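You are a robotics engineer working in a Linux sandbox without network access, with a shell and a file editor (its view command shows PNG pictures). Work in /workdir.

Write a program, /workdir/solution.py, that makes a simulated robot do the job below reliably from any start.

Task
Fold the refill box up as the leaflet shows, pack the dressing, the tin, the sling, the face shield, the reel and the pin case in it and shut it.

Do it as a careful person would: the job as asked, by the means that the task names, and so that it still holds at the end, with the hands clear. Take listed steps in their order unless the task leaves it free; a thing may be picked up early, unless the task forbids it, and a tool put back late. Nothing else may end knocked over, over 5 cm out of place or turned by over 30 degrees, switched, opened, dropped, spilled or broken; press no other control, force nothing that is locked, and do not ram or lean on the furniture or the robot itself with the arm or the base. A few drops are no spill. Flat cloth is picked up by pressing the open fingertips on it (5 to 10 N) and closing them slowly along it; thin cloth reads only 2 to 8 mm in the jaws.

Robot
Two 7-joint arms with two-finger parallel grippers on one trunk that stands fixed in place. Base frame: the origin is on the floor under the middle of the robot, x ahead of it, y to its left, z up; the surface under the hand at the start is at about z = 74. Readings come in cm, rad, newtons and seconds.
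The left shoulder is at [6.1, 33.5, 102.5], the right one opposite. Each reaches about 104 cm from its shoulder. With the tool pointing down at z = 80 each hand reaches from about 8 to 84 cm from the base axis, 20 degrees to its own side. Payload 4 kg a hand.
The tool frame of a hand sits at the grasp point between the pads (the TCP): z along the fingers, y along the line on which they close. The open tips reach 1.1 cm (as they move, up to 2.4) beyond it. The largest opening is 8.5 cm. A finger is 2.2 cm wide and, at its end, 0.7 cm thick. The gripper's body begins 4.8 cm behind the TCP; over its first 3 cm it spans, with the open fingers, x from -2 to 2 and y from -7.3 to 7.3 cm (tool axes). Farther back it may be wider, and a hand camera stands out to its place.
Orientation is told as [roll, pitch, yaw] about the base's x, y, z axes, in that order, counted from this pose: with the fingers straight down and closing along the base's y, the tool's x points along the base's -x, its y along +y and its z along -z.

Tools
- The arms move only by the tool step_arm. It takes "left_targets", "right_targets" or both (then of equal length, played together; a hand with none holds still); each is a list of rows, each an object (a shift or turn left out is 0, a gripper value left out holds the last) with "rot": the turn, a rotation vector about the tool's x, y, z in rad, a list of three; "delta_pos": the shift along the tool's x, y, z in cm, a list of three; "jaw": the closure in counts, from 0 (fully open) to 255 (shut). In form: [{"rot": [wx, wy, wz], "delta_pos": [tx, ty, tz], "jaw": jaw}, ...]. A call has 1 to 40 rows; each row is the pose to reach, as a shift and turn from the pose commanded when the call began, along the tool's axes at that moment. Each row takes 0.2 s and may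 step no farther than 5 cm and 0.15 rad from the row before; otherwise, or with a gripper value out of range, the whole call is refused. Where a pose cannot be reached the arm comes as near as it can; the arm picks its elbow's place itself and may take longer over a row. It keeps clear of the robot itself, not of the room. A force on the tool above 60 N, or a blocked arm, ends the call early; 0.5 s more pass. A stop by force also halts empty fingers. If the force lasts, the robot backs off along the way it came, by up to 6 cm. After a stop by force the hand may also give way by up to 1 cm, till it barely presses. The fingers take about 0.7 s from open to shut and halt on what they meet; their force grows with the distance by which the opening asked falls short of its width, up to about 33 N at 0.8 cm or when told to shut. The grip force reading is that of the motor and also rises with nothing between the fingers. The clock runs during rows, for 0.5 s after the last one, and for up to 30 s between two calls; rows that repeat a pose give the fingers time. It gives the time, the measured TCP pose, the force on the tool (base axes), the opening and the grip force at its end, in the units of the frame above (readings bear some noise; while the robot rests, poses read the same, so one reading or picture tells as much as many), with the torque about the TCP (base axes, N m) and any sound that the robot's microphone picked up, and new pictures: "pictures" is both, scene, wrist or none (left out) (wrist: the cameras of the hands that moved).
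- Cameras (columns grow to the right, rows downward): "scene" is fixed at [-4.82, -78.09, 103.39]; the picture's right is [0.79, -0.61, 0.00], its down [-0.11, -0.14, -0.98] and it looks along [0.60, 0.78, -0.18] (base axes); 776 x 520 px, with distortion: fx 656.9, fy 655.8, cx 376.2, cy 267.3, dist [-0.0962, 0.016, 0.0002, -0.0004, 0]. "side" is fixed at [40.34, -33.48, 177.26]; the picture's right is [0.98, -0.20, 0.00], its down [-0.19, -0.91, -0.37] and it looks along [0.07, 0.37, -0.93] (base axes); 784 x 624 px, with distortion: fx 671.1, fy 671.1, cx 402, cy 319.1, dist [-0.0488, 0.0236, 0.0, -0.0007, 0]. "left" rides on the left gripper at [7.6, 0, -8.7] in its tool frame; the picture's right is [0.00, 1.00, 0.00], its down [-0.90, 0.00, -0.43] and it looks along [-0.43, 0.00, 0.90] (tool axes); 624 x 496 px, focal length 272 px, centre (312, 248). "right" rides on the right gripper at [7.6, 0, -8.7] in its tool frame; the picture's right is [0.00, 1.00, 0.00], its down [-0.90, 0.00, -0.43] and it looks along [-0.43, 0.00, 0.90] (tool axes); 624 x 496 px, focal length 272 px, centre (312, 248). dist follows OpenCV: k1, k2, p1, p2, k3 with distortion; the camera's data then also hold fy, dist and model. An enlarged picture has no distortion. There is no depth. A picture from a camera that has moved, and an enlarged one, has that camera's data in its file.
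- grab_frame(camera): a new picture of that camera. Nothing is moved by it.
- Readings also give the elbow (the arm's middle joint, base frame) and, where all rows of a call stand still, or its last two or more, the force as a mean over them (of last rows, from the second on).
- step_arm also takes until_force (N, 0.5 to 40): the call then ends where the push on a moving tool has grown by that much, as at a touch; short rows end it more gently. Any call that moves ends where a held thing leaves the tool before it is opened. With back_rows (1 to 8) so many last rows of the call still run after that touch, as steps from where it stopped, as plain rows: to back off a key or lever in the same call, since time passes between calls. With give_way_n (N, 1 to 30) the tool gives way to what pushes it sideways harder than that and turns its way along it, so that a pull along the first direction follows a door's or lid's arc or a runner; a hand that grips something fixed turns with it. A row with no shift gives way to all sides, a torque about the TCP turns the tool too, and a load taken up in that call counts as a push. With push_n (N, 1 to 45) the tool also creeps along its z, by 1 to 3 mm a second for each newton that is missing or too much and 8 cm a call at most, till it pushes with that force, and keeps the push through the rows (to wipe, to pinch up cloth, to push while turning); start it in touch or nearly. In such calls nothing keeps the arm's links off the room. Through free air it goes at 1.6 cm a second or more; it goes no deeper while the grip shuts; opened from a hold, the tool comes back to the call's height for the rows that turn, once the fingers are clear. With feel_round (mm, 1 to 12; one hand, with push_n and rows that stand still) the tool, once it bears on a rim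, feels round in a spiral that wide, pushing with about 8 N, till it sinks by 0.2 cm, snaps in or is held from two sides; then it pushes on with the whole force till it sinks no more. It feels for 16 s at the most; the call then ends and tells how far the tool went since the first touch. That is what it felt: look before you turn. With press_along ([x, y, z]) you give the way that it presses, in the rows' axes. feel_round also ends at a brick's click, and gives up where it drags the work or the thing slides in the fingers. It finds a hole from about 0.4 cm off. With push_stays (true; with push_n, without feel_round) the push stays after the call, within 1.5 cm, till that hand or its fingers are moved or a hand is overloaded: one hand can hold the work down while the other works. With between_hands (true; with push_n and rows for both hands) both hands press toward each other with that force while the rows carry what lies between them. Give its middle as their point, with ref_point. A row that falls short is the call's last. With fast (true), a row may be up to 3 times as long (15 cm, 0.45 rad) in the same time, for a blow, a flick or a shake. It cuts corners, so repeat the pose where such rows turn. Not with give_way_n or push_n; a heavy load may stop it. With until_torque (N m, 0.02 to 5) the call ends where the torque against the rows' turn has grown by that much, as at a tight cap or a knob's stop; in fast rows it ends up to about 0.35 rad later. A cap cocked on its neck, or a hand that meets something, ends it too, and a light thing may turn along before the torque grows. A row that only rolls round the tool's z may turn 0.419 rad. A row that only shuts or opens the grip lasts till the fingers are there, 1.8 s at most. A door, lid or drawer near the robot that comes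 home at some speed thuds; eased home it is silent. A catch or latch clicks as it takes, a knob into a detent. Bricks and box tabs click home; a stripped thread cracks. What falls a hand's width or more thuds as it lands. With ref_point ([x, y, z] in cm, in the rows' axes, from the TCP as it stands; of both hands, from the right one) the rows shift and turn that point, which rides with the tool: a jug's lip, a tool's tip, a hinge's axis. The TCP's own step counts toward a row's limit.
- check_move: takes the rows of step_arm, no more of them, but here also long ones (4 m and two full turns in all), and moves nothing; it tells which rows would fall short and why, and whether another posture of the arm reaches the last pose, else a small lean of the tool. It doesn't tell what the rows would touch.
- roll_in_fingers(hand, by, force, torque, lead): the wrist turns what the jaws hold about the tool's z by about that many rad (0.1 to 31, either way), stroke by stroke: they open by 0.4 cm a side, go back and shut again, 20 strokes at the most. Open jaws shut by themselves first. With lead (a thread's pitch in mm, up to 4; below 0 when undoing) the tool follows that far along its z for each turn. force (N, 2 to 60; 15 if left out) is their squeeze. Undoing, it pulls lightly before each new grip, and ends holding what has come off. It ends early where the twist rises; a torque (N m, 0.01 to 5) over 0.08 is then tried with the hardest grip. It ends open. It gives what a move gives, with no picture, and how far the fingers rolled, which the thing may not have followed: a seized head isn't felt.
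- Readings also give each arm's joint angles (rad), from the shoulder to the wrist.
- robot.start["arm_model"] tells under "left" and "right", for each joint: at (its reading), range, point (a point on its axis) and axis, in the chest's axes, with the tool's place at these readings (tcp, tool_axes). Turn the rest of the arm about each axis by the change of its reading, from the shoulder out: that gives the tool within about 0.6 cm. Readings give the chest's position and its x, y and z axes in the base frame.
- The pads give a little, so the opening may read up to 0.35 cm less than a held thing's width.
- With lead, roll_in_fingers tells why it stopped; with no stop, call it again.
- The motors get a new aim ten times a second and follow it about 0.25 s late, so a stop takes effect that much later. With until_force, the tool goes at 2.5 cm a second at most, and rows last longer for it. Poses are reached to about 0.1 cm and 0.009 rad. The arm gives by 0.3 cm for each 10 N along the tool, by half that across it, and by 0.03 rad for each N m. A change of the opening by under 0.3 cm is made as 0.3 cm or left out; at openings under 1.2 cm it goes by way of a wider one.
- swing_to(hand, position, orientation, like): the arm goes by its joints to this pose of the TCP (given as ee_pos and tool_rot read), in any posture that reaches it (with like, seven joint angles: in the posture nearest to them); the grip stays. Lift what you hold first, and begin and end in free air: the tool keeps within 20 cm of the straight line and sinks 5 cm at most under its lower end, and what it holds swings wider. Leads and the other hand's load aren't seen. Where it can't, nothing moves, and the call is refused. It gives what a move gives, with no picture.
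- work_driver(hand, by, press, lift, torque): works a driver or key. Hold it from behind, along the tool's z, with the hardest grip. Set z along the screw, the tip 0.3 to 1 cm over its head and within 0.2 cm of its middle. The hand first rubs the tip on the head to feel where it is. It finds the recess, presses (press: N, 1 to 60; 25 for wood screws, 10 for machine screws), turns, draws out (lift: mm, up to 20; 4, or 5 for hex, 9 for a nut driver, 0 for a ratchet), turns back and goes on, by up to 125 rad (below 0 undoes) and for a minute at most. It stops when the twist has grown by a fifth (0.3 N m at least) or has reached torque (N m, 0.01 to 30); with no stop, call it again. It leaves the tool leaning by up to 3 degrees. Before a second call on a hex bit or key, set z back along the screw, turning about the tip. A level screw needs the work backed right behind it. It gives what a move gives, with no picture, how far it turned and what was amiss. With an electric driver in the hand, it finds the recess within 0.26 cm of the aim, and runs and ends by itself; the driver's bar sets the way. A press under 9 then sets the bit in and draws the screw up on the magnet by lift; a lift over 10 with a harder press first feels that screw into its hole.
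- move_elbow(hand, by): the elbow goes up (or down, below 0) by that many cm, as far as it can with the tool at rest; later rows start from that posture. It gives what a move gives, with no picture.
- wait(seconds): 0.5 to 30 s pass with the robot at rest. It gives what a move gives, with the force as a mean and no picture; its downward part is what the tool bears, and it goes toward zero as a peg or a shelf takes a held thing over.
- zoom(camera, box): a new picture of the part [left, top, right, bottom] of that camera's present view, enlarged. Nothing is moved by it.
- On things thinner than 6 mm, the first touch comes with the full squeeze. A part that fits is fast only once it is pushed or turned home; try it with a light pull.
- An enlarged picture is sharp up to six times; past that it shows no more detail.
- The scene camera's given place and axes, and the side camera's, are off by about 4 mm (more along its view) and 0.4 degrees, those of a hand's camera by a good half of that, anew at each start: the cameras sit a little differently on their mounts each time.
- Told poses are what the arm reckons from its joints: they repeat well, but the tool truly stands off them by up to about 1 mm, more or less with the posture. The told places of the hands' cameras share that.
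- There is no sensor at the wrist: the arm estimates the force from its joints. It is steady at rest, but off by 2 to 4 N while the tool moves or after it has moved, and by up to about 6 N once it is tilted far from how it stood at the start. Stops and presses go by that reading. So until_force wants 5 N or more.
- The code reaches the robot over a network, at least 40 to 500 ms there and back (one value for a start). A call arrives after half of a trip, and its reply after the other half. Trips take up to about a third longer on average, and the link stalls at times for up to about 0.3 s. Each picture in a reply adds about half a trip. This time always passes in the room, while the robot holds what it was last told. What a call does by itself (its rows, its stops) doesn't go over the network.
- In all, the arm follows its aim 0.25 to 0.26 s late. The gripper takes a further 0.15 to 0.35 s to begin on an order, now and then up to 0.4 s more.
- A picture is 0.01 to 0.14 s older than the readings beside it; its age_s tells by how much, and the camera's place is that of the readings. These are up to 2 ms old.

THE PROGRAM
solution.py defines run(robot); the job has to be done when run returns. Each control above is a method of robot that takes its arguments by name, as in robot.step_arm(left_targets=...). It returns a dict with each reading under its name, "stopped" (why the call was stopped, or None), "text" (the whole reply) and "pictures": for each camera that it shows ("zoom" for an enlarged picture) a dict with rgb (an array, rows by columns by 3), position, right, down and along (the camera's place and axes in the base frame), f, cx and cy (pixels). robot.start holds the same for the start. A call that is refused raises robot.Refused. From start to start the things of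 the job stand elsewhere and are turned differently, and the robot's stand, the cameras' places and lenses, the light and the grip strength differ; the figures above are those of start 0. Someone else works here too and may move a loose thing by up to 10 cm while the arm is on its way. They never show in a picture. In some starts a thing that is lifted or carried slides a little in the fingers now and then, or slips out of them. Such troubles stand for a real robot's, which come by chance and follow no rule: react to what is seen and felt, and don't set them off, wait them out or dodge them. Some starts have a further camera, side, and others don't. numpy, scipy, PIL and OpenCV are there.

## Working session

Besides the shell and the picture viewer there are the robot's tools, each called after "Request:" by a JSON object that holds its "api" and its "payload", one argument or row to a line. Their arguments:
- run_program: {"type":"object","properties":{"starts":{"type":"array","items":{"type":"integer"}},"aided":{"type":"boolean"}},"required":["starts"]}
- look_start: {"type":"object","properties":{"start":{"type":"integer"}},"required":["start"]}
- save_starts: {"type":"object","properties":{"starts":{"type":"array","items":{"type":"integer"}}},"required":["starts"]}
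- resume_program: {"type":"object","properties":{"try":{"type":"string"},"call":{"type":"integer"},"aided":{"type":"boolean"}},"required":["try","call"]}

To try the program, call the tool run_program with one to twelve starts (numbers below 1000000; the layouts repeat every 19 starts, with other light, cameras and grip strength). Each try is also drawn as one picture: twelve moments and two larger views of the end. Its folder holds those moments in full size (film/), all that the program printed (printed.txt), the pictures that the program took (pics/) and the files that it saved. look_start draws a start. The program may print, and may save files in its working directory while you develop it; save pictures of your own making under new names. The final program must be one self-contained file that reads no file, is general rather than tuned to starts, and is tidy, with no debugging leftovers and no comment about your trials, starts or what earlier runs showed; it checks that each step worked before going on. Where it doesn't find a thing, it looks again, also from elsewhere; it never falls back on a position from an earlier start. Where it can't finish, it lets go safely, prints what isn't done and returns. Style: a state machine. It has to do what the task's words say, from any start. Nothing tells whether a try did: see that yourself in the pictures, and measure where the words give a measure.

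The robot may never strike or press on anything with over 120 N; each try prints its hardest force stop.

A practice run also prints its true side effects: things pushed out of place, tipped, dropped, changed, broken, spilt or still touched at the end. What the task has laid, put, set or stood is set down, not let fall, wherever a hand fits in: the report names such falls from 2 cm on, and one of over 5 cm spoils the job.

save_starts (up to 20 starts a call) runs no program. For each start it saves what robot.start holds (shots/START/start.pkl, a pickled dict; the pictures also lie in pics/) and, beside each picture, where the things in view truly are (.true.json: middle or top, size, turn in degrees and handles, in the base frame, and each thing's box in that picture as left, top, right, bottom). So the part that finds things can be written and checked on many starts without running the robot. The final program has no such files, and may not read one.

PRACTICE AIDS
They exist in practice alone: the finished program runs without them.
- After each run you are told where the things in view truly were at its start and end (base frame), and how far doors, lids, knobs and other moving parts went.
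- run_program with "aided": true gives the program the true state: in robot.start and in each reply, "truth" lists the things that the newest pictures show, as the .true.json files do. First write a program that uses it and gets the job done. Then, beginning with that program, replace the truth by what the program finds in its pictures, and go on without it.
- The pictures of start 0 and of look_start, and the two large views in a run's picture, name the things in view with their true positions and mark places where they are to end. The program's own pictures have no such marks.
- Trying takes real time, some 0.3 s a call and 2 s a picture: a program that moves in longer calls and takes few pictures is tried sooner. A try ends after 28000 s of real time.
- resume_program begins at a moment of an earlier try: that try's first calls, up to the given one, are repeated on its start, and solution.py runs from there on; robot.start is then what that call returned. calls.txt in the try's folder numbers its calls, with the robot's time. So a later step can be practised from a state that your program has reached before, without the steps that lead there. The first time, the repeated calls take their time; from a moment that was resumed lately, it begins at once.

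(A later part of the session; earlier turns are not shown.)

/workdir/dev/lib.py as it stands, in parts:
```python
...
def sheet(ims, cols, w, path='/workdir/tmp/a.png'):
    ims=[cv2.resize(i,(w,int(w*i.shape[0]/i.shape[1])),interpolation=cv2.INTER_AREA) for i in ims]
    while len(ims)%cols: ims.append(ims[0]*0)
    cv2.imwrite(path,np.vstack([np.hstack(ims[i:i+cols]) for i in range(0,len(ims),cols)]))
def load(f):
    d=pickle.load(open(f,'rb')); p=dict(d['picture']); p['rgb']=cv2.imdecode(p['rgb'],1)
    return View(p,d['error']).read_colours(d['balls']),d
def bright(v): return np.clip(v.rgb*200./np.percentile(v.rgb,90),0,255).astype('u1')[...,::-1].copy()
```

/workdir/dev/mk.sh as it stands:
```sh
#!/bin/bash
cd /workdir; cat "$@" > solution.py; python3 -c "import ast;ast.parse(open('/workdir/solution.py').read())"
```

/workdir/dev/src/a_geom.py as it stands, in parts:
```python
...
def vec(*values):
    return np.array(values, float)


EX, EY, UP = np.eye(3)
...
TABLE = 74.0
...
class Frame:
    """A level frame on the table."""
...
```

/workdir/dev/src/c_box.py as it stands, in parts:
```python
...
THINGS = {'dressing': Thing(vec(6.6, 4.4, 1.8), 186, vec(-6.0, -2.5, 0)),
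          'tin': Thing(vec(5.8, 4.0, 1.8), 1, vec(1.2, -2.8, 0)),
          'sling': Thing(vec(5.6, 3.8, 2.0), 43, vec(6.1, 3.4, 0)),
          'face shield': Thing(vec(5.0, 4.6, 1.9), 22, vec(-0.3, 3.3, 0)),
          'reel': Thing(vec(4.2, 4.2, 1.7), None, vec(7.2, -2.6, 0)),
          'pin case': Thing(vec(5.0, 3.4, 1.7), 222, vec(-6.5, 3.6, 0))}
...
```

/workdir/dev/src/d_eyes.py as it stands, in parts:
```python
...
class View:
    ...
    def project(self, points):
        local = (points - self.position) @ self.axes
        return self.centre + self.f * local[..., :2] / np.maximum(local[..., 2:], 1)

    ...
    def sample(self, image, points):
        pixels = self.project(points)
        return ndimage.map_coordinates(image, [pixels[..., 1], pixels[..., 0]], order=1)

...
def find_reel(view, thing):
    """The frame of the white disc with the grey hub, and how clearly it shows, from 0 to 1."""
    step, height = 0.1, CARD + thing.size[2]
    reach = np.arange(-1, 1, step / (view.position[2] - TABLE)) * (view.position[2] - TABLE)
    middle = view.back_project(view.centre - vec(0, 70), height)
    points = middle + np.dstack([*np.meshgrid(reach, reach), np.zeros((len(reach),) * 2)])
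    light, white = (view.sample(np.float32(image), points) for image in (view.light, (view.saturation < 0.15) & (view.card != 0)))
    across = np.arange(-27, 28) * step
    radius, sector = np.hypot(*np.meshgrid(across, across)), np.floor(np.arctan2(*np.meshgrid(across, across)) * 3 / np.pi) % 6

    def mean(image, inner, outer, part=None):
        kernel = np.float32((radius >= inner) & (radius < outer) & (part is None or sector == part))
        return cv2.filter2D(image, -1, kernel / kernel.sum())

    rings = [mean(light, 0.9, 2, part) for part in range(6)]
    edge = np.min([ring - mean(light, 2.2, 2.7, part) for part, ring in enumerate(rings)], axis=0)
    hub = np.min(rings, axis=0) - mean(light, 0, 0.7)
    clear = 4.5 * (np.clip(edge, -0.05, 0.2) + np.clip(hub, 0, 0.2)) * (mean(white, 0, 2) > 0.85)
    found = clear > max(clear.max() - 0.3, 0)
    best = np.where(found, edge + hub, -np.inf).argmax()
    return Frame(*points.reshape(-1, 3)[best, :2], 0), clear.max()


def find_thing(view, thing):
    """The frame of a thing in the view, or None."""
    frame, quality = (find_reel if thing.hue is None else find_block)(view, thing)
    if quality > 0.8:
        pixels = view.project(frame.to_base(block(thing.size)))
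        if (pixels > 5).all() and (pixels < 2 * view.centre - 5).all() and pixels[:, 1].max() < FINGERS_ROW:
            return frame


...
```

```bash
cd /workdir && cat dev/y.sh dev/dbg2.py; cat runs/064_start1/log.txt | cut -c1-200 | tail -50
```

```text
#!/bin/bash
cd /workdir; dev/mk.sh dev/src/[a-e]_*.py dev/model.py dev/dbg2.py "$@"


# ---- development only
import pickle, base64, traceback
np.set_printoptions(precision=2, suppress=True, linewidth=200)
_log = open('log.txt', 'w')
def log(*a): print(*a, file=_log, flush=True)
TRUE_NAME = lambda n: n.replace('near', 'left').replace('far', 'right').replace('flap', 'lid flap').replace('wing', 'lid wing')
def lowest(h):
    p = h.measured(h.opening); return p.tips()[2] - 1.1 * abs(p.R[2, 0]) - p.width / 2 * abs(p.R[2, 1]) - TABLE
class Spy:
    def __init__(s, robot, n=0):
        s.r = robot; s.start = robot.start; s.Refused = robot.Refused; s.n = n; s.truth = robot.start.get('truth'); s.last = dict(robot.start); s.known = {}; s.note(); s.cams = {}
        if 'arm_model' not in s.start: s.start = {**s.start, **MODEL}
    def note(s):
        for x in s.truth or []: s.known[x['name'].replace('refill box ', '')] = dict(x, n=s.n)
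    def __getattr__(s, name):
        def f(**kw):
            r = getattr(s.r, name)(**kw); s.n += 1; s.last.update(r); s.reply = r
            if r.get('truth'): s.truth = r['truth']; s.note()
            ex = [l for l in r['text'].split('\n') if not l.startswith(('time', 'left_', 'right_', 'chest', 'left joints', 'right joints')) and 'times; it has' not in l and 'force on the tool changed' not in l and l.strip() and name not in ('zoom', 'grab_frame')]
            if ex: log('      (%d %s)' % (s.n, name), ' / '.join(ex)[:200])
            return r
        return f
    def angles(s):
        if 'refill box' not in s.known: return ''
        ab = lambda k: ''.join(w[0] for w in k.split()).upper(); b = s.known['refill box']
        t = ' '.join(f"{ab(k)}={v['now']:.0f}" for k, v in sorted(s.known.items()) if 'now' in v and abs(v['now']) > .5 and v['n'] >= b['n'])
        return t + f" box={b['centre'][0]},{b['centre'][1]},{b['yaw']:.0f}" + (f",z{b['centre'][2]},t{b['tilt']}" if b['tilt'] else '')
    def show(s, tag, *hands):
        log(f"[{s.n}] {tag} t={s.last['time']:.0f}", *(f"|{h.side[0]} e={h.measured().p - h.pose.p} F={h.force} w={h.opening:.2f} g={h.readings[h.side + '_grasp_force']:.0f} z={lowest(h):.2f}" for h in hands), s.angles())
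    def snap(s, P, half=65, cam='scene'):
        if cam not in s.cams: s.cams[cam] = (s.r.start.get('pictures') or {}).get(cam) or s.grab_frame(camera=cam)['pictures'][cam]
        c = s.cams[cam]; d = P - np.array(c['position']); z = d @ c['along']; u = c['f'] * (d @ c['right']) / z + c['cx']; v = c['f'] * (d @ c['down']) / z + c['cy']
        H, Wd = c['rgb'].shape[:2]; hv = half * H / Wd; u = np.clip(u, half, Wd - half); v = np.clip(v, hv, H - hv)
        s.zoom(camera=cam, box=[int(u - half), int(v - hv), int(u + half), int(v + hv)])
VERBOSE = True; SNAP = None
_follow = Hand.follow
def follow(self, poses, *a, **k):
    try: return _follow(self, poses, *a, **k)
    finally:
        if SNAP and VERBOSE and SNAP[0](self): self.robot.snap(Debug.job.box.to_base(SNAP[1]), SNAP[2])
        if VERBOSE: self.robot.show('  ' + '/'.join(f.name for f in traceback.extract_stack()[-3:-1]), self)
Hand.follow = follow
_agree = agreement
def agreement(*a):
    r = _agree(*a); Debug.agreed = r
    if r[0] < .88 or r[1] < 200: log('     weak fit %.2f %d' % r, vec(a[1].x, a[1].y, a[1].yaw))
    return r
def plain(x):
    if isinstance(x, Hand): return ('#hand', x.side)
    if isinstance(x, (Frame, Pose, Table)): return ('#' + type(x).__name__, plain(x.__dict__))
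    if isinstance(x, dict): return {k: plain(v) for k, v in x.items()}
    if isinstance(x, (list, tuple)): return type(x)(plain(v) for v in x)
    return x
def unplain(x, job):
    if isinstance(x, tuple) and x and isinstance(x[0], str) and x[0].startswith('#'):
        if x[0] == '#hand': return getattr(job, x[1])
        o = object.__new__(globals()[x[0][1:]]); o.__dict__.update(unplain(x[1], job)); return o
    if isinstance(x, dict): return {k: unplain(v, job) for k, v in x.items()}
    if isinstance(x, (list, tuple)): return type(x)(unplain(v, job) for v in x)
    return x
class Debug(Job):
    def picture(self, hand):
        v = super().picture(hand); S = self.robot; p = dict(S.reply['pictures'][hand.side]); p['rgb'] = cv2.imencode('.png', p['rgb'])[1]
        pickle.dump(dict(picture=p, side=hand.side, error=np.median(self.camera_errors[hand.side] or [np.zeros(4)], axis=0), balls=(lambda c, r: (np.vstack([c, hand.pose.tips()]), np.r_[r, 3.2]) if self.carried else (c, r))(*hand.other.balls()), pose=plain(hand.measured()), opening=hand.opening,
                         box=self.box and (self.box.x, self.box.y, self.box.yaw), angles=dict(self.angles), known=S.known, by=[f.name for f in traceback.extract_stack()[-4:-1]]), open('v%03d.pkl' % S.n, 'wb'))
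        return v
    def locate(self, views, free=()):
        super().locate(views, free); S = self.robot; t = S.known.get('refill box'); b = self.box
        log(f'[{S.n}] LOOK', vec(b.x, b.y, b.yaw), 'err', vec(b.x - t['centre'][0], b.y - t['centre'][1], b.yaw - t['yaw']) if t else '', '%.2f %d' % self.agreed,
            *(f"{n}={self.angles[n]:.0f}({S.known.get(TRUE_NAME(n), {}).get('now', np.nan):.0f})" for n in free))
    def save(self, state):
        skip = ('robot', 'left', 'right', 'readings', 'arm', 'other', 'kin')
        d = {k: plain({a: b for a, b in o.__dict__.items() if a not in skip}) for k, o in (('job', self), ('left', self.left), ('right', self.right))}
        pickle.dump(dict(d, state=state, n=self.robot.n, known=self.robot.known), open('s%03d.pkl' % self.robot.n, 'wb'))
        self.robot.show('STATE ' + state)
    def load(self, blob):
        d = pickle.loads(base64.b64decode(blob))
        for k, o in (('job', self), ('left', self.left), ('right', self.right)): o.__dict__.update(unplain(d[k], self))
        self.mishaps = collections.Counter(self.mishaps); self.robot.n = d['n']; self.robot.known = {**d['known'], **self.robot.known}
        return d['state']

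def drive(robot, blob=None, stop=(), state=None, prepare=None):
    j = Debug(Spy(robot)); first = j.load(blob) if blob else 'survey'; state = state or first
    Debug.job = j
    if prepare: prepare(j)
    try:
        while state:
            j.save(state)
            if state in stop: break
            state = j.step(state) if hasattr(j, 'step') else getattr(j, state)()
        else: j.save('end')
    except Exception:
        log(traceback.format_exc(limit=-3)); j.robot.show('EXC', j.left, j.right)
    return j
_travel = Hand.travel
def travel(self, work, *a, **k):
    try: return _travel(self, work, *a, **k)
    except Trouble as e:
        if 'no free way' in str(e):
            pickle.dump(dict(readings={k: v for k, v in self.readings.items() if k not in ('pictures', 'truth')}, side=self.side, work=plain(list(work)), pose=plain(self.pose), other=plain(self.other.pose), walls=self.walls, a=a, k=k), open('noway%03d.pkl' % self.robot.n, 'wb'))
        raise
Hand.travel = travel
[327] LOOK [47.85 11.9   0.81] err [ 0.15 -0.1  -0.19] 0.99 948
[327] THINGS dres=[ 0.2 -0.1 -1.2] pin =[0.3 0.  0.5]
[327] STATE pick t=671 BW=36 LBE=89 LFE=90 LLW=95 LS=89 L=1 LF=51 WT=88 box=47.7,12.0,1
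[327] STATE check_contents t=671 BW=36 LBE=89 LFE=90 LLW=95 LS=89 L=1 LF=51 WT=88 box=47.7,12.0,1
[328]   travel/travel t=674 |r e=[ 0.07 -0.08 -0.02] F=[ 0.1  0.2 -2.5] w=8.52 g=0 z=17.88 FW=89 IW=91 LBE=89 LFE=90 LS=89 LF=51 RS=89 WT=88 box=47.7,12.0,1
[329] LOOK [47.75 11.83  0.25] err [ 0.05 -0.17 -0.75] 0.98 709
[329] THINGS dres=[ 0.1  0.  -0.6] tin=[ 0.3 -0.  -0.9] face=[0.2 0.1 0.3] pin =[0.1 0.1 1.7]
[330]   travel/travel t=678 |r e=[ 0.05 -0.02  0.01] F=[-0.9 -0.3 -1.9] w=8.52 g=0 z=19.90 FW=89 IW=91 L=1 LF=51 RBE=89 RLW=94 RS=89 WT=88 box=47.7,12.0,1
[331] THINGS slin=[ 0.2  0.1 -1.4] face=[0.1 0.1 0.5] reel=[ 0.1 -0.1  0. ]
[332]   travel/travel t=682 |r e=[ 0.04 -0.04  0.  ] F=[ 0.4 -0.6 -1.1] w=8.52 g=0 z=21.90 FW=89 LFE=90 LLW=95 L=1 LF=51 RLW=94 WT=88 box=47.7,12.0,1
[333]   travel/travel t=685 |l e=[0.02 0.09 0.08] F=[-0.4 -0.6  0.8] w=8.52 g=0 z=19.98 BW=36 IW=91 L=1 LF=51 RBE=89 RLW=94 RS=89 WT=88 box=47.7,12.0,1
[334] THINGS tin=[0.1 0.  0.1] slin=[ 0.1 -0.   0.6] face=[-0.   0.1  2.1] reel=[ 0.1 -0.   0. ] pin =[0.1 0.1 0.6]
[334] STATE tip_lid t=685 BW=36 IW=91 L=1 LF=51 RBE=89 RLW=94 RS=89 WT=88 box=47.7,12.0,1
[335]   travel/travel t=690 |l e=[0.02 0.06 0.  ] F=[ 1.1 -1.1  2.3] w=8.52 g=0 z=21.89 BW=36 FW=89 LLW=95 L=1 LF=51 RLW=94 WT=88 box=47.7,12.0,1
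[336]   travel/travel t=694 |r e=[ 0.05 -0.   -0.04] F=[-1.9  1.2 -1.6] w=8.52 g=0 z=10.95 FW=89 IW=91 LLW=95 LS=89 L=1 LF=51 RS=89 WT=88 box=47.7,12.0,1
[337] LOOK [47.8  12.2   0.75] err [ 0.1   0.2  -0.25] 0.99 909
[338]   tip_lid/hold t=697 |r e=[-0.02 -0.   -0.03] F=[-3.1  0.4 -3.3] w=4.04 g=0 z=6.46 FW=89 IW=91 LLW=95 LS=89 L=1 LF=51 RS=89 WT=88 box=47.7,12.0,1
[339]   feel/shift t=698 |r e=[0. 0. 0.] F=[-0.1  1.7 -1.3] w=4.08 g=0 z=5.18 FW=89 IW=91 LS=89 L=1 LF=51 RBE=89 RS=89 WT=88 box=47.7,12.0,1
[340]   hold/bear t=701 |r e=[0. 0. 0.] F=[-1.2  4.1 14.5] w=4.08 g=1 z=5.12 FW=89 IW=91 LBE=89 LS=89 LF=51 RBE=89 RS=89 WT=88 box=47.7,12.0,1
[341]   travel/travel t=705 |l e=[-0.03 -0.06 -0.02] F=[-0.1  1.   2.3] w=0.60 g=0 z=4.41 FW=89 IW=91 LS=89 L=1 LF=51 RLW=94 RS=89 WT=88 box=47.7,12.0,1
[342]   drive/tip_lid t=709 |l e=[ 0.   -0.01  0.05] F=[-1.   3.2  3.2] w=0.60 g=0 z=13.26 BW=90 FW=89 IW=91 LLW=95 L=23 LF=51 RLW=94 WT=88 box=47.7,12.0,1
[343]   drive/tip_lid t=715 |l e=[-0.04  0.07  0.09] F=[1.5 3.8 3.1] w=8.56 g=1 z=3.87 BW=90 FW=89 IW=91 LBE=90 L=62 LF=51 RBE=90 WT=88 box=47.7,12.0,1
[343] STATE tuck_flap t=715 BW=90 FW=89 IW=91 LBE=90 L=62 LF=51 RBE=90 WT=88 box=47.7,12.0,1
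[344]   tuck_flap/release t=716 |r e=[ 0.03  0.17 -0.18] F=[-2.1  0.   0.1] w=4.08 g=0 z=5.19 BW=90 FW=90 IW=91 LBE=90 L=62 LF=51 RBE=90 WT=88 box=47.7,12.0,1
[345]   drive/tuck_flap t=719 |r e=[-0.14  0.02 -0.19] F=[-0.6  0.4 -1.3] w=4.04 g=0 z=9.55 BW=90 FW=89 IW=91 LBE=90 L=62 LF=52 RBE=90 WT=88 box=47.7,11.8,1
[346]   drive/tuck_flap t=722 |r e=[-0.05 -0.13 -0.19] F=[-2.  -4.3  0.8] w=4.08 g=0 z=6.35 BW=87 FW=89 IW=91 LBE=90 L=71 LF=101 RBE=90 WT=88 box=47.7,12.4,1
[347]   drive/tuck_flap t=723 |l e=[0.09 0.15 0.24] F=[-0.1  6.8  5.7] w=8.56 g=2 z=4.02 BW=87 FW=89 IW=91 LBE=90 L=72 LF=102 RBE=90 WT=88 box=47.7,12.3,1
[348]   drive/tuck_flap t=725 |r e=[-0.03 -0.11 -0.18] F=[-0.6 -5.2 -1.2] w=4.08 g=0 z=5.39 BW=86 FW=89 IW=91 LBE=90 L=77 LF=100 RBE=90 WT=88 box=47.7,12.3,1
[349]   drive/tuck_flap t=726 |l e=[0.01 0.12 0.16] F=[0.1 5.6 3.8] w=8.56 g=0 z=3.94 BW=87 FW=89 IW=91 LBE=90 L=78 LF=100 RBE=90 WT=88 box=47.7,12.3,1
[350]   drive/tuck_flap t=728 |r e=[-0.12 -0.11 -0.35] F=[-1.4 -3.1 -3.9] w=4.04 g=0 z=5.22 BW=87 FW=89 IW=91 LBE=90 L=78 LF=98 RBE=90 WT=88 box=47.7,12.3,1
[351]   drive/tuck_flap t=729 |l e=[0.03 0.13 0.25] F=[-1.   6.8  5.6] w=8.56 g=0 z=4.02 BW=87 FW=89 IW=91 LBE=90 L=80 LF=97 RBE=90 WT=88 box=47.7,12.3,1
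[352]   drive/tuck_flap t=730 |r e=[-0.11 -0.1  -0.4 ] F=[-2.1 -3.7 -4.6] w=4.04 g=0 z=5.17 BW=87 FW=89 IW=91 LBE=90 L=80 LF=93 RBE=90 WT=88 box=47.7,12.3,1
[353]   drive/tuck_flap t=731 |l e=[0.08 0.13 0.26] F=[0.  6.9 4.6] w=8.60 g=2 z=4.06 BW=87 FW=89 IW=91 LBE=90 L=84 LF=92 RBE=90 WT=88 box=47.7,12.2,1
[354]   drive/tuck_flap t=734 |r e=[-0.04  0.15 -0.15] F=[-0.6  0.8 -2.8] w=4.04 g=0 z=12.59 BW=87 LBE=89 LLW=95 L=85 LF=92 RBE=89 RLW=94 WT=88 box=47.7,12.0,1
[355]   drive/tuck_flap t=740 |l e=[0.03 0.01 0.14] F=[-0.2 -0.4  3.7] w=8.52 g=0 z=3.93 BW=88 IW=91 LBE=90 LLW=94 L=93 LF=86 RBE=90 RLW=94 box=47.6,11.9,1
[356]   drive/tuck_flap t=742 |l e=[-0.   -0.02  0.03] F=[0.3 0.  1.3] w=8.52 g=0 z=5.63 BW=88 LBE=90 LLW=94 L=93 LF=86 RBE=90 RLW=94 WT=88 box=47.6,11.9,1
[357]   tuck_flap/shift t=744 |l e=[ 0.02 -0.03  0.11] F=[-0.2  0.4  2.1] w=8.52 g=0 z=17.72 BW=88 FW=89 IW=91 LBE=90 L=93 LF=86 RBE=90 WT=88 box=47.6,11.9,1
[357] STATE check_lid t=744 BW=88 FW=89 IW=91 LBE=90 L=93 LF=86 RBE=90 WT=88 box=47.6,11.9,1
[358]   travel/travel t=746 |l e=[-0.04  0.06 -0.02] F=[-0.1  2.1  1.3] w=8.52 g=0 z=21.86 FW=89 IW=91 LLW=94 L=93 LF=86 RLW=94 RS=89 WT=88 box=47.6,11.9,1
[360]   travel/travel t=754 |r e=[-0.13  0.13 -0.15] F=[-0.9  1.7 -0.2] w=8.52 g=0 z=12.73 FW=89 IW=91 LBE=90 LLW=94 LS=89 L=93 LF=86 WT=88 box=47.6,11.9,1
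[361] LOOK [47.62 12.05  1.12] err [0.02 0.15 0.12] 0.99 274 back wall=90(88) lid=90(93) flap=60(86)
Traceback (most recent call last):
  File "solution.py", line 1484, in drive
    state = j.step(state) if hasattr(j, 'step') else getattr(j, state)()
                                                     ~~~~~~~~~~~~~~~~~^^
  File "solution.py", line 1389, in check_lid
    raise Trouble('the lid is not shut')
<run_path>.Trouble: the lid is not shut

[361] EXC t=754 |l e=[-0.01  0.    0.  ] F=[0.2 0.8 0.6] w=8.52 g=0 z=21.85 |r e=[-0.13  0.13 -0.15] F=[-0.9  1.7 -0.2] w=8.52 g=0 z=12.73 FW=89 IW=91 LBE=90 LLW=94 LS=89 L=93 LF=86 WT=88 box=47.6,11.
```

View /workdir/runs/064_start1/film.png

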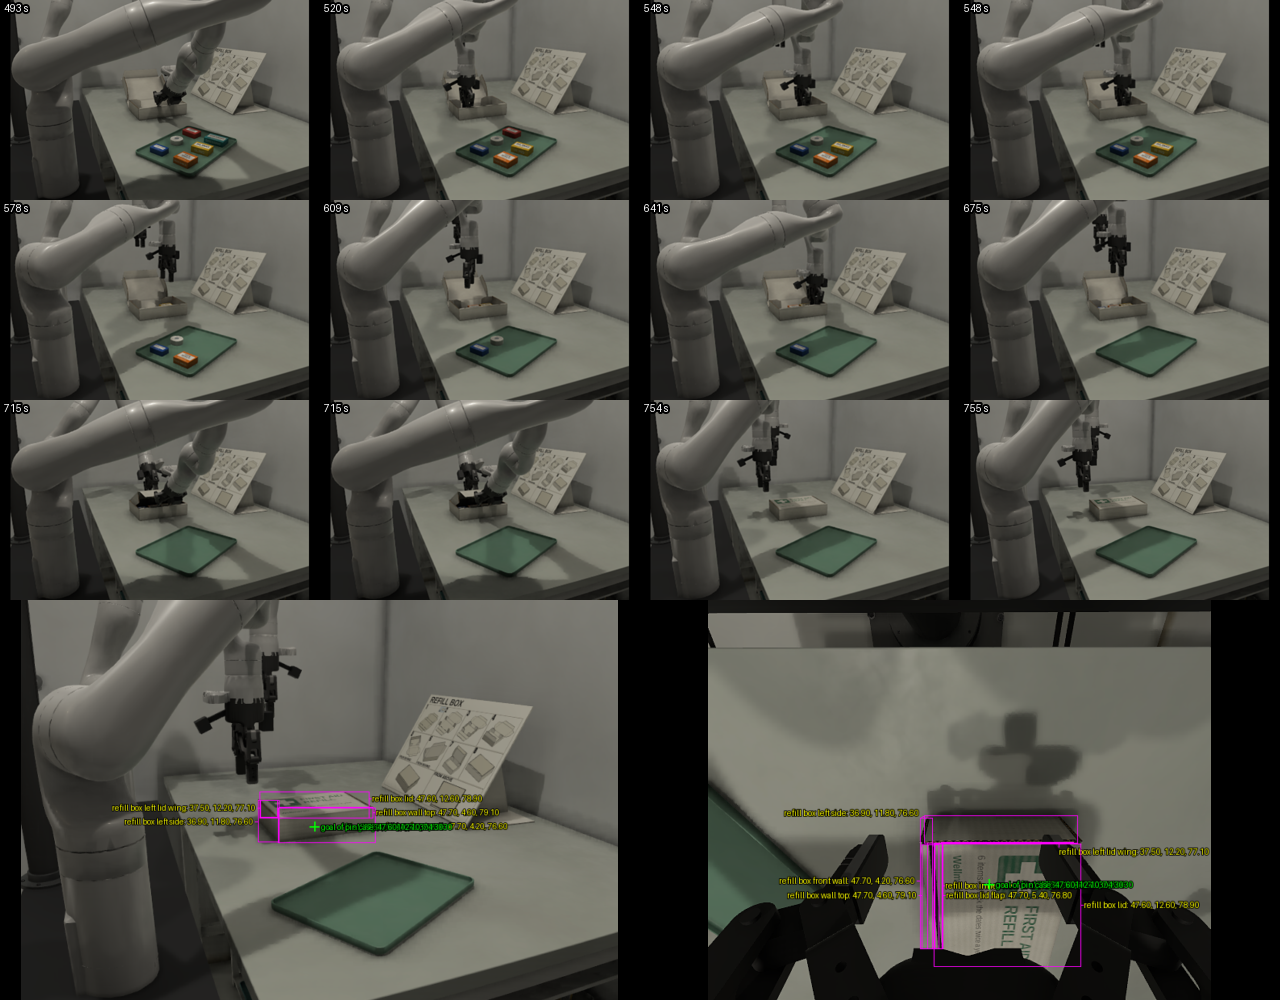

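```bash
cd /workdir && cat tmp/items.py; cat > tmp/reel2.py <<'E'
exec(open('/workdir/dev/lib.py').read())
import glob
for f in sorted(glob.glob('runs/06[1-4]*/v*.pkl')):
    v,d=load(f); fr,q=find_reel(v,THINGS['reel']); k=d['known'].get('reel')
    if q>0.4: print(f, d['by'][-2:], 'q=%.2f'%q, vec(fr.x-k['centre'][0],fr.y-k['centre'][1]) if k else '', v.project(fr.origin).round(), 'h=%.0f'%(v.position[2]-TABLE))
E
python3 tmp/reel2.py
```

```text
import sys; sys.path.insert(0,'dev')
from lib import *
res=collections.defaultdict(list); t0=time.time()
for s in range(19):
    st=pickle.load(open(f'shots/{s}/start.pkl','rb')); T=truth0(s)
    for cam in ('right','left'):
        pic=st['pictures'][cam]
        R=Rotation.from_euler('xyz', st[cam+'_tool_rot']).as_matrix()@TOOL_DOWN
        err=camera_error(pic,Pose(np.array(st[cam+'_ee_pos']),R,OPEN))
        v=View(pic,err if np.abs(err).max()<.8 else 0*err).read_colours((np.array([[0,0,-500.]]),np.array([1.])))
        for n,th in THINGS.items():
            t=T[n]; px=v.project(Frame(*t['centre'][:2],t['yaw']).to_base(block(th.size)))
            vis= px.min()>0 and px[:,0].max()<623 and px[:,1].max()<292
            f,q=(find_reel if th.hue is None else find_block)(v,th)
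            e=vec(f.x-t['centre'][0],f.y-t['centre'][1],wrap(f.yaw-t['yaw'],180)*(th.hue is not None)) if f else vec(99,99,99)
            if vis and (q<.8 or np.abs(e[:2]).max()>.6 or abs(e[2])>5) or (not vis and q>.7 and np.abs(e[:2]).max()>.6): print(s,cam,n,vis,'%.2f'%q,e,px.mean(0))
            if vis: res[n].append([q,*np.abs(e)])
for n,r in res.items(): print(n,len(r),np.median(r,0),np.min(r,0)[0],np.percentile(r,90,axis=0))
print(time.time()-t0)
runs/061_start1/v172.pkl ['expect', 'look'] q=0.68 [-0.73 38.24] [235. 188.] h=26
runs/061_start1/v175.pkl ['bring_box', 'slide'] q=0.68 [-4.73 38.54] [523. 340.] h=23
runs/061_start1/v176.pkl ['bring_box', 'slide'] q=0.71 [-3.54 48.05] [176. 227.] h=24
runs/061_start1/v183.pkl ['bring_box', 'slide'] q=0.68 [16.08 37.43] [544. 135.] h=24
runs/061_start1/v184.pkl ['bring_box', 'slide'] q=0.61 [ 6.12 40.39] [264. 175.] h=23
runs/061_start1/v187.pkl ['hold', 'look'] q=0.90 [12.86 38.8 ] [404. 410.] h=24
runs/061_start1/v192.pkl ['lift', 'look'] q=0.68 [37.51 47.04] [549. 300.] h=22
runs/061_start1/v200.pkl ['expect', 'look'] q=0.68 [15.65 58.28] [330. 173.] h=24
runs/062_start1/v187.pkl ['hold', 'look'] q=0.90 [12.86 38.77] [404. 411.] h=24
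runs/062_start1/v192.pkl ['lift', 'look'] q=0.68 [37.66 46.97] [548. 302.] h=22
runs/062_start1/v201.pkl ['expect', 'look'] q=0.68 [15.63 58.55] [330. 169.] h=24
runs/062_start1/v203.pkl ['lift', 'look'] q=0.68 [-4.77 36.23] [308. 369.] h=22
runs/062_start1/v212.pkl ['expect', 'look'] q=0.68 [-4.05 58.08] [308. 172.] h=24
runs/062_start1/v214.pkl ['lift', 'look'] q=0.68 [-3.99 58.16] [292.  85.] h=22
runs/062_start1/v222.pkl ['expect', 'look'] q=0.90 [-4.05 58.21] [322.  84.] h=24
runs/062_start1/v228.pkl ['hold', 'look'] q=0.68 [-3.42 45.94] [231. 158.] h=24
runs/062_start1/v233.pkl ['raise_back_wall', 'look'] q=0.68 [-3.96 58.25] [288.  82.] h=22
runs/062_start1/v238.pkl ['raise_back_wall', 'look'] q=0.62 [42.71 46.62] [255. 369.] h=37
runs/063_start1/v241.pkl ['pick', 'search'] q=1.80 [-0.02  0.05] [353. 174.] h=30
runs/063_start1/v243.pkl ['drive', 'pick'] q=1.80 [ 0.06 -0.07] [192.  78.] h=22
runs/063_start1/v249.pkl ['put', 'look'] q=1.32 [ 2.81 31.21] [322. 267.] h=18
runs/063_start1/v256.pkl ['drive', 'pick'] q=1.80 [-0.02 -0.03] [212. 226.] h=22
runs/063_start1/v262.pkl ['put', 'look'] q=0.90 [11.42 37.82] [412. 283.] h=18
runs/063_start1/v267.pkl ['drive', 'put'] q=0.68 [19.81 53.68] [521. 323.] h=24
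runs/063_start1/v269.pkl ['drive', 'pick'] q=1.39 [ 0.02 -0.18] [271.  89.] h=22
runs/063_start1/v275.pkl ['put', 'look'] q=0.68 [ 1.33 40.05] [388.  55.] h=18
runs/063_start1/v280.pkl ['drive', 'put'] q=0.90 [ 8.61 12.48] [ 34. 171.] h=23
runs/063_start1/v282.pkl ['drive', 'pick'] q=0.68 [16.76 -3.89] [569. 225.] h=22
runs/063_start1/v288.pkl ['put', 'look'] q=0.91 [ 9.17 36.3 ] [321. 277.] h=18
runs/064_start1/v293.pkl ['drive', 'put'] q=0.82 [ 1.27 29.49] [238. 158.] h=24
runs/064_start1/v295.pkl ['drive', 'pick'] q=0.90 [-1.92 34.64] [349. 150.] h=23
runs/064_start1/v297.pkl ['drive', 'pick'] q=0.82 [18.95 46.15] [581. 220.] h=23
runs/064_start1/v299.pkl ['pick', 'search'] q=0.68 [-4.76 35.36] [319. 167.] h=30
runs/064_start1/v301.pkl ['pick', 'search'] q=1.66 [0.03 0.11] [352. 174.] h=30
runs/064_start1/v303.pkl ['drive', 'pick'] q=1.35 [ 0.06 -0.  ] [311. 214.] h=23
runs/064_start1/v309.pkl ['put', 'look'] q=0.68 [ 4.37 17.81] [540. 285.] h=18
runs/064_start1/v314.pkl ['drive', 'put'] q=1.80 [ 0.15 -0.04] [315. 210.] h=24
runs/064_start1/v327.pkl ['drive', 'put'] q=1.80 [ 0.17 -0.13] [259. 325.] h=24
runs/064_start1/v329.pkl ['drive', 'check_contents'] q=1.80 [ 0.04 -0.08] [327. 272.] h=28
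runs/064_start1/v331.pkl ['check_contents', 'search'] q=1.80 [ 0.15 -0.11] [313. 191.] h=30
runs/064_start1/v334.pkl ['check_contents', 'search'] q=1.80 [ 0.08 -0.01] [260. 204.] h=30
runs/064_start1/v337.pkl ['hold', 'look'] q=1.63 [0.04 0.1 ] [389. 286.] h=24
runs/064_start1/v361.pkl ['check_lid', 'look'] q=0.90 [-4.02  8.65] [399. 369.] h=23
```

```bash
cd /workdir && cat > tmp/reel3.py <<'E'
exec(open('/workdir/dev/lib.py').read())
ims=[]
for f in ['063_start1/v241','063_start1/v269','064_start1/v303','064_start1/v301','064_start1/v314','064_start1/v337','063_start1/v249','063_start1/v262','063_start1/v280','064_start1/v293','064_start1/v295','064_start1/v297']:
    v,d=load(f'runs/{f}.pkl'); fr,q=find_reel(v,THINGS['reel'])
    r=np.arange(-4,4,.04); P=fr.origin+2*UP+np.dstack([*np.meshgrid(r,r),np.zeros((200,200))])
    b=bright(v).astype(np.float32); a=np.dstack([v.sample(b[...,i],P) for i in range(3)]).astype('u1').copy(); cv2.putText(a,'%.2f'%q,(3,14),0,.6,(0,0,255),1); ims.append(a)
    L=v.sample(np.float32(v.light),P); rad=np.hypot(*np.meshgrid(r,r)); print(f,np.array([L[(rad>=a)&(rad<a+.3)].mean() for a in np.arange(0,3,.3)]))
sheet(ims,6,180)
E
python3 tmp/reel3.py
```

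```text
063_start1/v241 [-0.28 -0.26 -0.02  0.12  0.09  0.11 -0.07 -0.46 -0.56 -0.54]
063_start1/v269 [ 0.15  0.15  0.27  0.39  0.37  0.39  0.12 -0.45 -0.4  -0.31]
064_start1/v303 [-0.34 -0.34 -0.15 -0.03 -0.06 -0.03 -0.16 -0.56 -0.63 -0.57]
064_start1/v301 [-0.27 -0.25 -0.02  0.11  0.08  0.12 -0.07 -0.46 -0.56 -0.53]
064_start1/v314 [-0.34 -0.32 -0.04  0.12  0.11  0.16 -0.03 -0.44 -0.48 -0.53]
064_start1/v337 [-0.23 -0.19  0.04  0.18  0.14  0.14 -0.15 -0.54 -0.61 -0.64]
063_start1/v249 [-0.94 -0.91 -0.83 -0.67 -0.61 -0.45 -0.41 -0.65 -1.01 -1.18]
063_start1/v262 [-0.42 -0.44 -0.44 -0.44 -0.46 -0.55 -0.84 -1.01 -1.02 -0.9 ]
063_start1/v280 [-1.52 -1.39 -1.   -0.57 -0.38 -0.28 -0.23 -0.2  -0.18 -0.16]
064_start1/v293 [ 0.56  0.56  0.51  0.46  0.46  0.4   0.11 -0.22 -0.48 -0.66]
064_start1/v295 [-0.12 -0.12 -0.1  -0.1  -0.12 -0.16 -0.27 -0.49 -0.62 -0.59]
064_start1/v297 [-0.79 -0.82 -0.75 -0.59 -0.42 -0.23 -0.12 -0.08 -0.06 -0.04]
```

View /workdir/tmp/a.png

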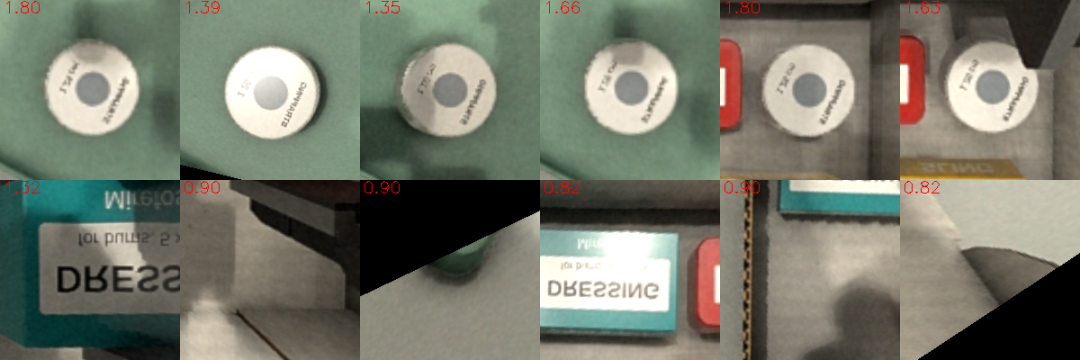

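```bash
cd /workdir && python3 - <<'E'
import re
p='dev/src/d_eyes.py'; s=open(p).read()
old=s[s.index("    hub = np.min(rings, axis=0)"):s.index("def find_thing")]
new='''    hub = np.median(rings, axis=0) - mean(light, 0, 0.7)
    clear = np.minimum(np.minimum(edge, hub) / 0.15, 1) * (mean(white, 0, 2) > 0.85)
    best = np.where(clear > clear.max() - 0.2, edge + hub, -np.inf).argmax()
    return Frame(*points.reshape(-1, 3)[best, :2], 0), clear.max()


'''
s=s.replace(old,new); open(p,'w').write(s)
E
sed -i 's/if q>0.4/if q>0.3/' tmp/reel2.py; python3 tmp/reel2.py; python3 tmp/items.py
```

```text
runs/061_start1/v187.pkl ['hold', 'look'] q=0.68 [12.86 38.8 ] [404. 410.] h=24
runs/062_start1/v187.pkl ['hold', 'look'] q=0.78 [12.86 38.77] [404. 411.] h=24
runs/062_start1/v212.pkl ['expect', 'look'] q=0.35 [-4.15 60.98] [307. 136.] h=24
runs/063_start1/v241.pkl ['pick', 'search'] q=1.00 [ 0.08 -0.05] [352. 175.] h=30
runs/063_start1/v243.pkl ['drive', 'pick'] q=1.00 [ 0.06 -0.07] [192.  78.] h=22
runs/063_start1/v249.pkl ['put', 'look'] q=1.00 [ 2.91 31.31] [323. 268.] h=18
runs/063_start1/v256.pkl ['drive', 'pick'] q=1.00 [ 0.08 -0.03] [213. 227.] h=22
runs/063_start1/v269.pkl ['drive', 'pick'] q=1.00 [ 0.12 -0.08] [273.  88.] h=22
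runs/063_start1/v288.pkl ['put', 'look'] q=1.00 [ 9.37 36.3 ] [320. 279.] h=18
runs/064_start1/v301.pkl ['pick', 'search'] q=1.00 [0.03 0.01] [351. 174.] h=30
runs/064_start1/v303.pkl ['drive', 'pick'] q=1.00 [ 0.06 -0.  ] [311. 214.] h=23
runs/064_start1/v314.pkl ['drive', 'put'] q=1.00 [ 0.15 -0.04] [315. 210.] h=24
runs/064_start1/v327.pkl ['drive', 'put'] q=1.00 [ 0.17 -0.13] [259. 325.] h=24
runs/064_start1/v329.pkl ['drive', 'check_contents'] q=1.00 [ 0.14 -0.08] [327. 273.] h=28
runs/064_start1/v331.pkl ['check_contents', 'search'] q=1.00 [ 0.15 -0.01] [314. 191.] h=30
runs/064_start1/v334.pkl ['check_contents', 'search'] q=1.00 [ 0.08 -0.01] [260. 204.] h=30
runs/064_start1/v337.pkl ['hold', 'look'] q=1.00 [ 0.04 -0.1 ] [390. 288.] h=24
1 left sling False 0.96 [-1.44 -0.24 86.56] [ -9.93 117.85]
2 left face shield True 0.94 [ 0.09 -0.21 89.87] [ 71.76 187.73]
3 left tin False 0.90 [ 0.23 -0.62 -7.83] [ 24.73 186.25]
4 right pin case False 0.73 [  0.67   0.79 -42.56] [649.04 187.38]
6 left face shield True 0.94 [ 0.14 -0.27 88.67] [224.21 247.58]
7 left dressing False 0.95 [ 0.07 -0.78  0.82] [  8.87 101.36]
8 left dressing False 0.73 [-20.21  -0.63 -17.33] [ 76.88 338.56]
8 left pin case False 0.84 [  0.12  -1.45 -15.16] [ 22.25 218.94]
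9 left sling False 0.91 [ 1.08 -3.12 89.12] [ -3.13 182.15]
10 left tin True 0.83 [ 0.22 -0.21  6.44] [102.07 225.09]
10 left face shield False 0.87 [-0.01 -0.69 77.26] [147.08 327.59]
11 left tin False 0.95 [ 0.24 -1.3   0.25] [  7.07 224.18]
12 left sling False 0.93 [ 0.27 -0.66 -1.86] [ 18.91 225.07]
12 left face shield False 0.94 [ 0.29 -0.64  1.64] [ 12.75 167.94]
13 left face shield True 0.94 [ 0.07 -0.11 89.81] [167.16 214.26]
15 right pin case True 0.86 [ 0.25  0.28 -6.93] [340.58 261.39]
15 left dressing False 0.94 [-1.66 -0.4  88.54] [-14.74  72.14]
16 left pin case False 0.82 [ 0.32 -1.64 -3.04] [ 15.34 244.74]
17 left tin True 0.76 [ 0.51 -0.7  43.83] [ 31.44 249.32]
17 left pin case True 0.84 [ 0.61 -0.36 -5.07] [143.02 266.06]
18 left tin True 0.83 [ 0.2  -0.16  5.25] [138.25 271.32]
dressing 24 [0.96 0.14 0.18 0.63] 0.8903345465660095 [0.96 0.27 0.38 1.97]
tin 25 [0.9  0.19 0.12 0.96] 0.761904776096344 [0.95 0.32 0.41 4.93]
sling 27 [0.92 0.15 0.17 0.94] 0.8968701958656311 [0.95 0.27 0.32 2.18]
face shield 28 [0.94 0.12 0.18 0.85] 0.9119318127632141 [ 0.97  0.3   0.31 29.29]
reel 31 [1.   0.09 0.12 0.  ] 1.0 [1.   0.18 0.27 0.  ]
pin case 27 [0.88 0.15 0.14 1.56] 0.8021107912063599 [0.94 0.35 0.32 3.41]
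31.90739631652832
```

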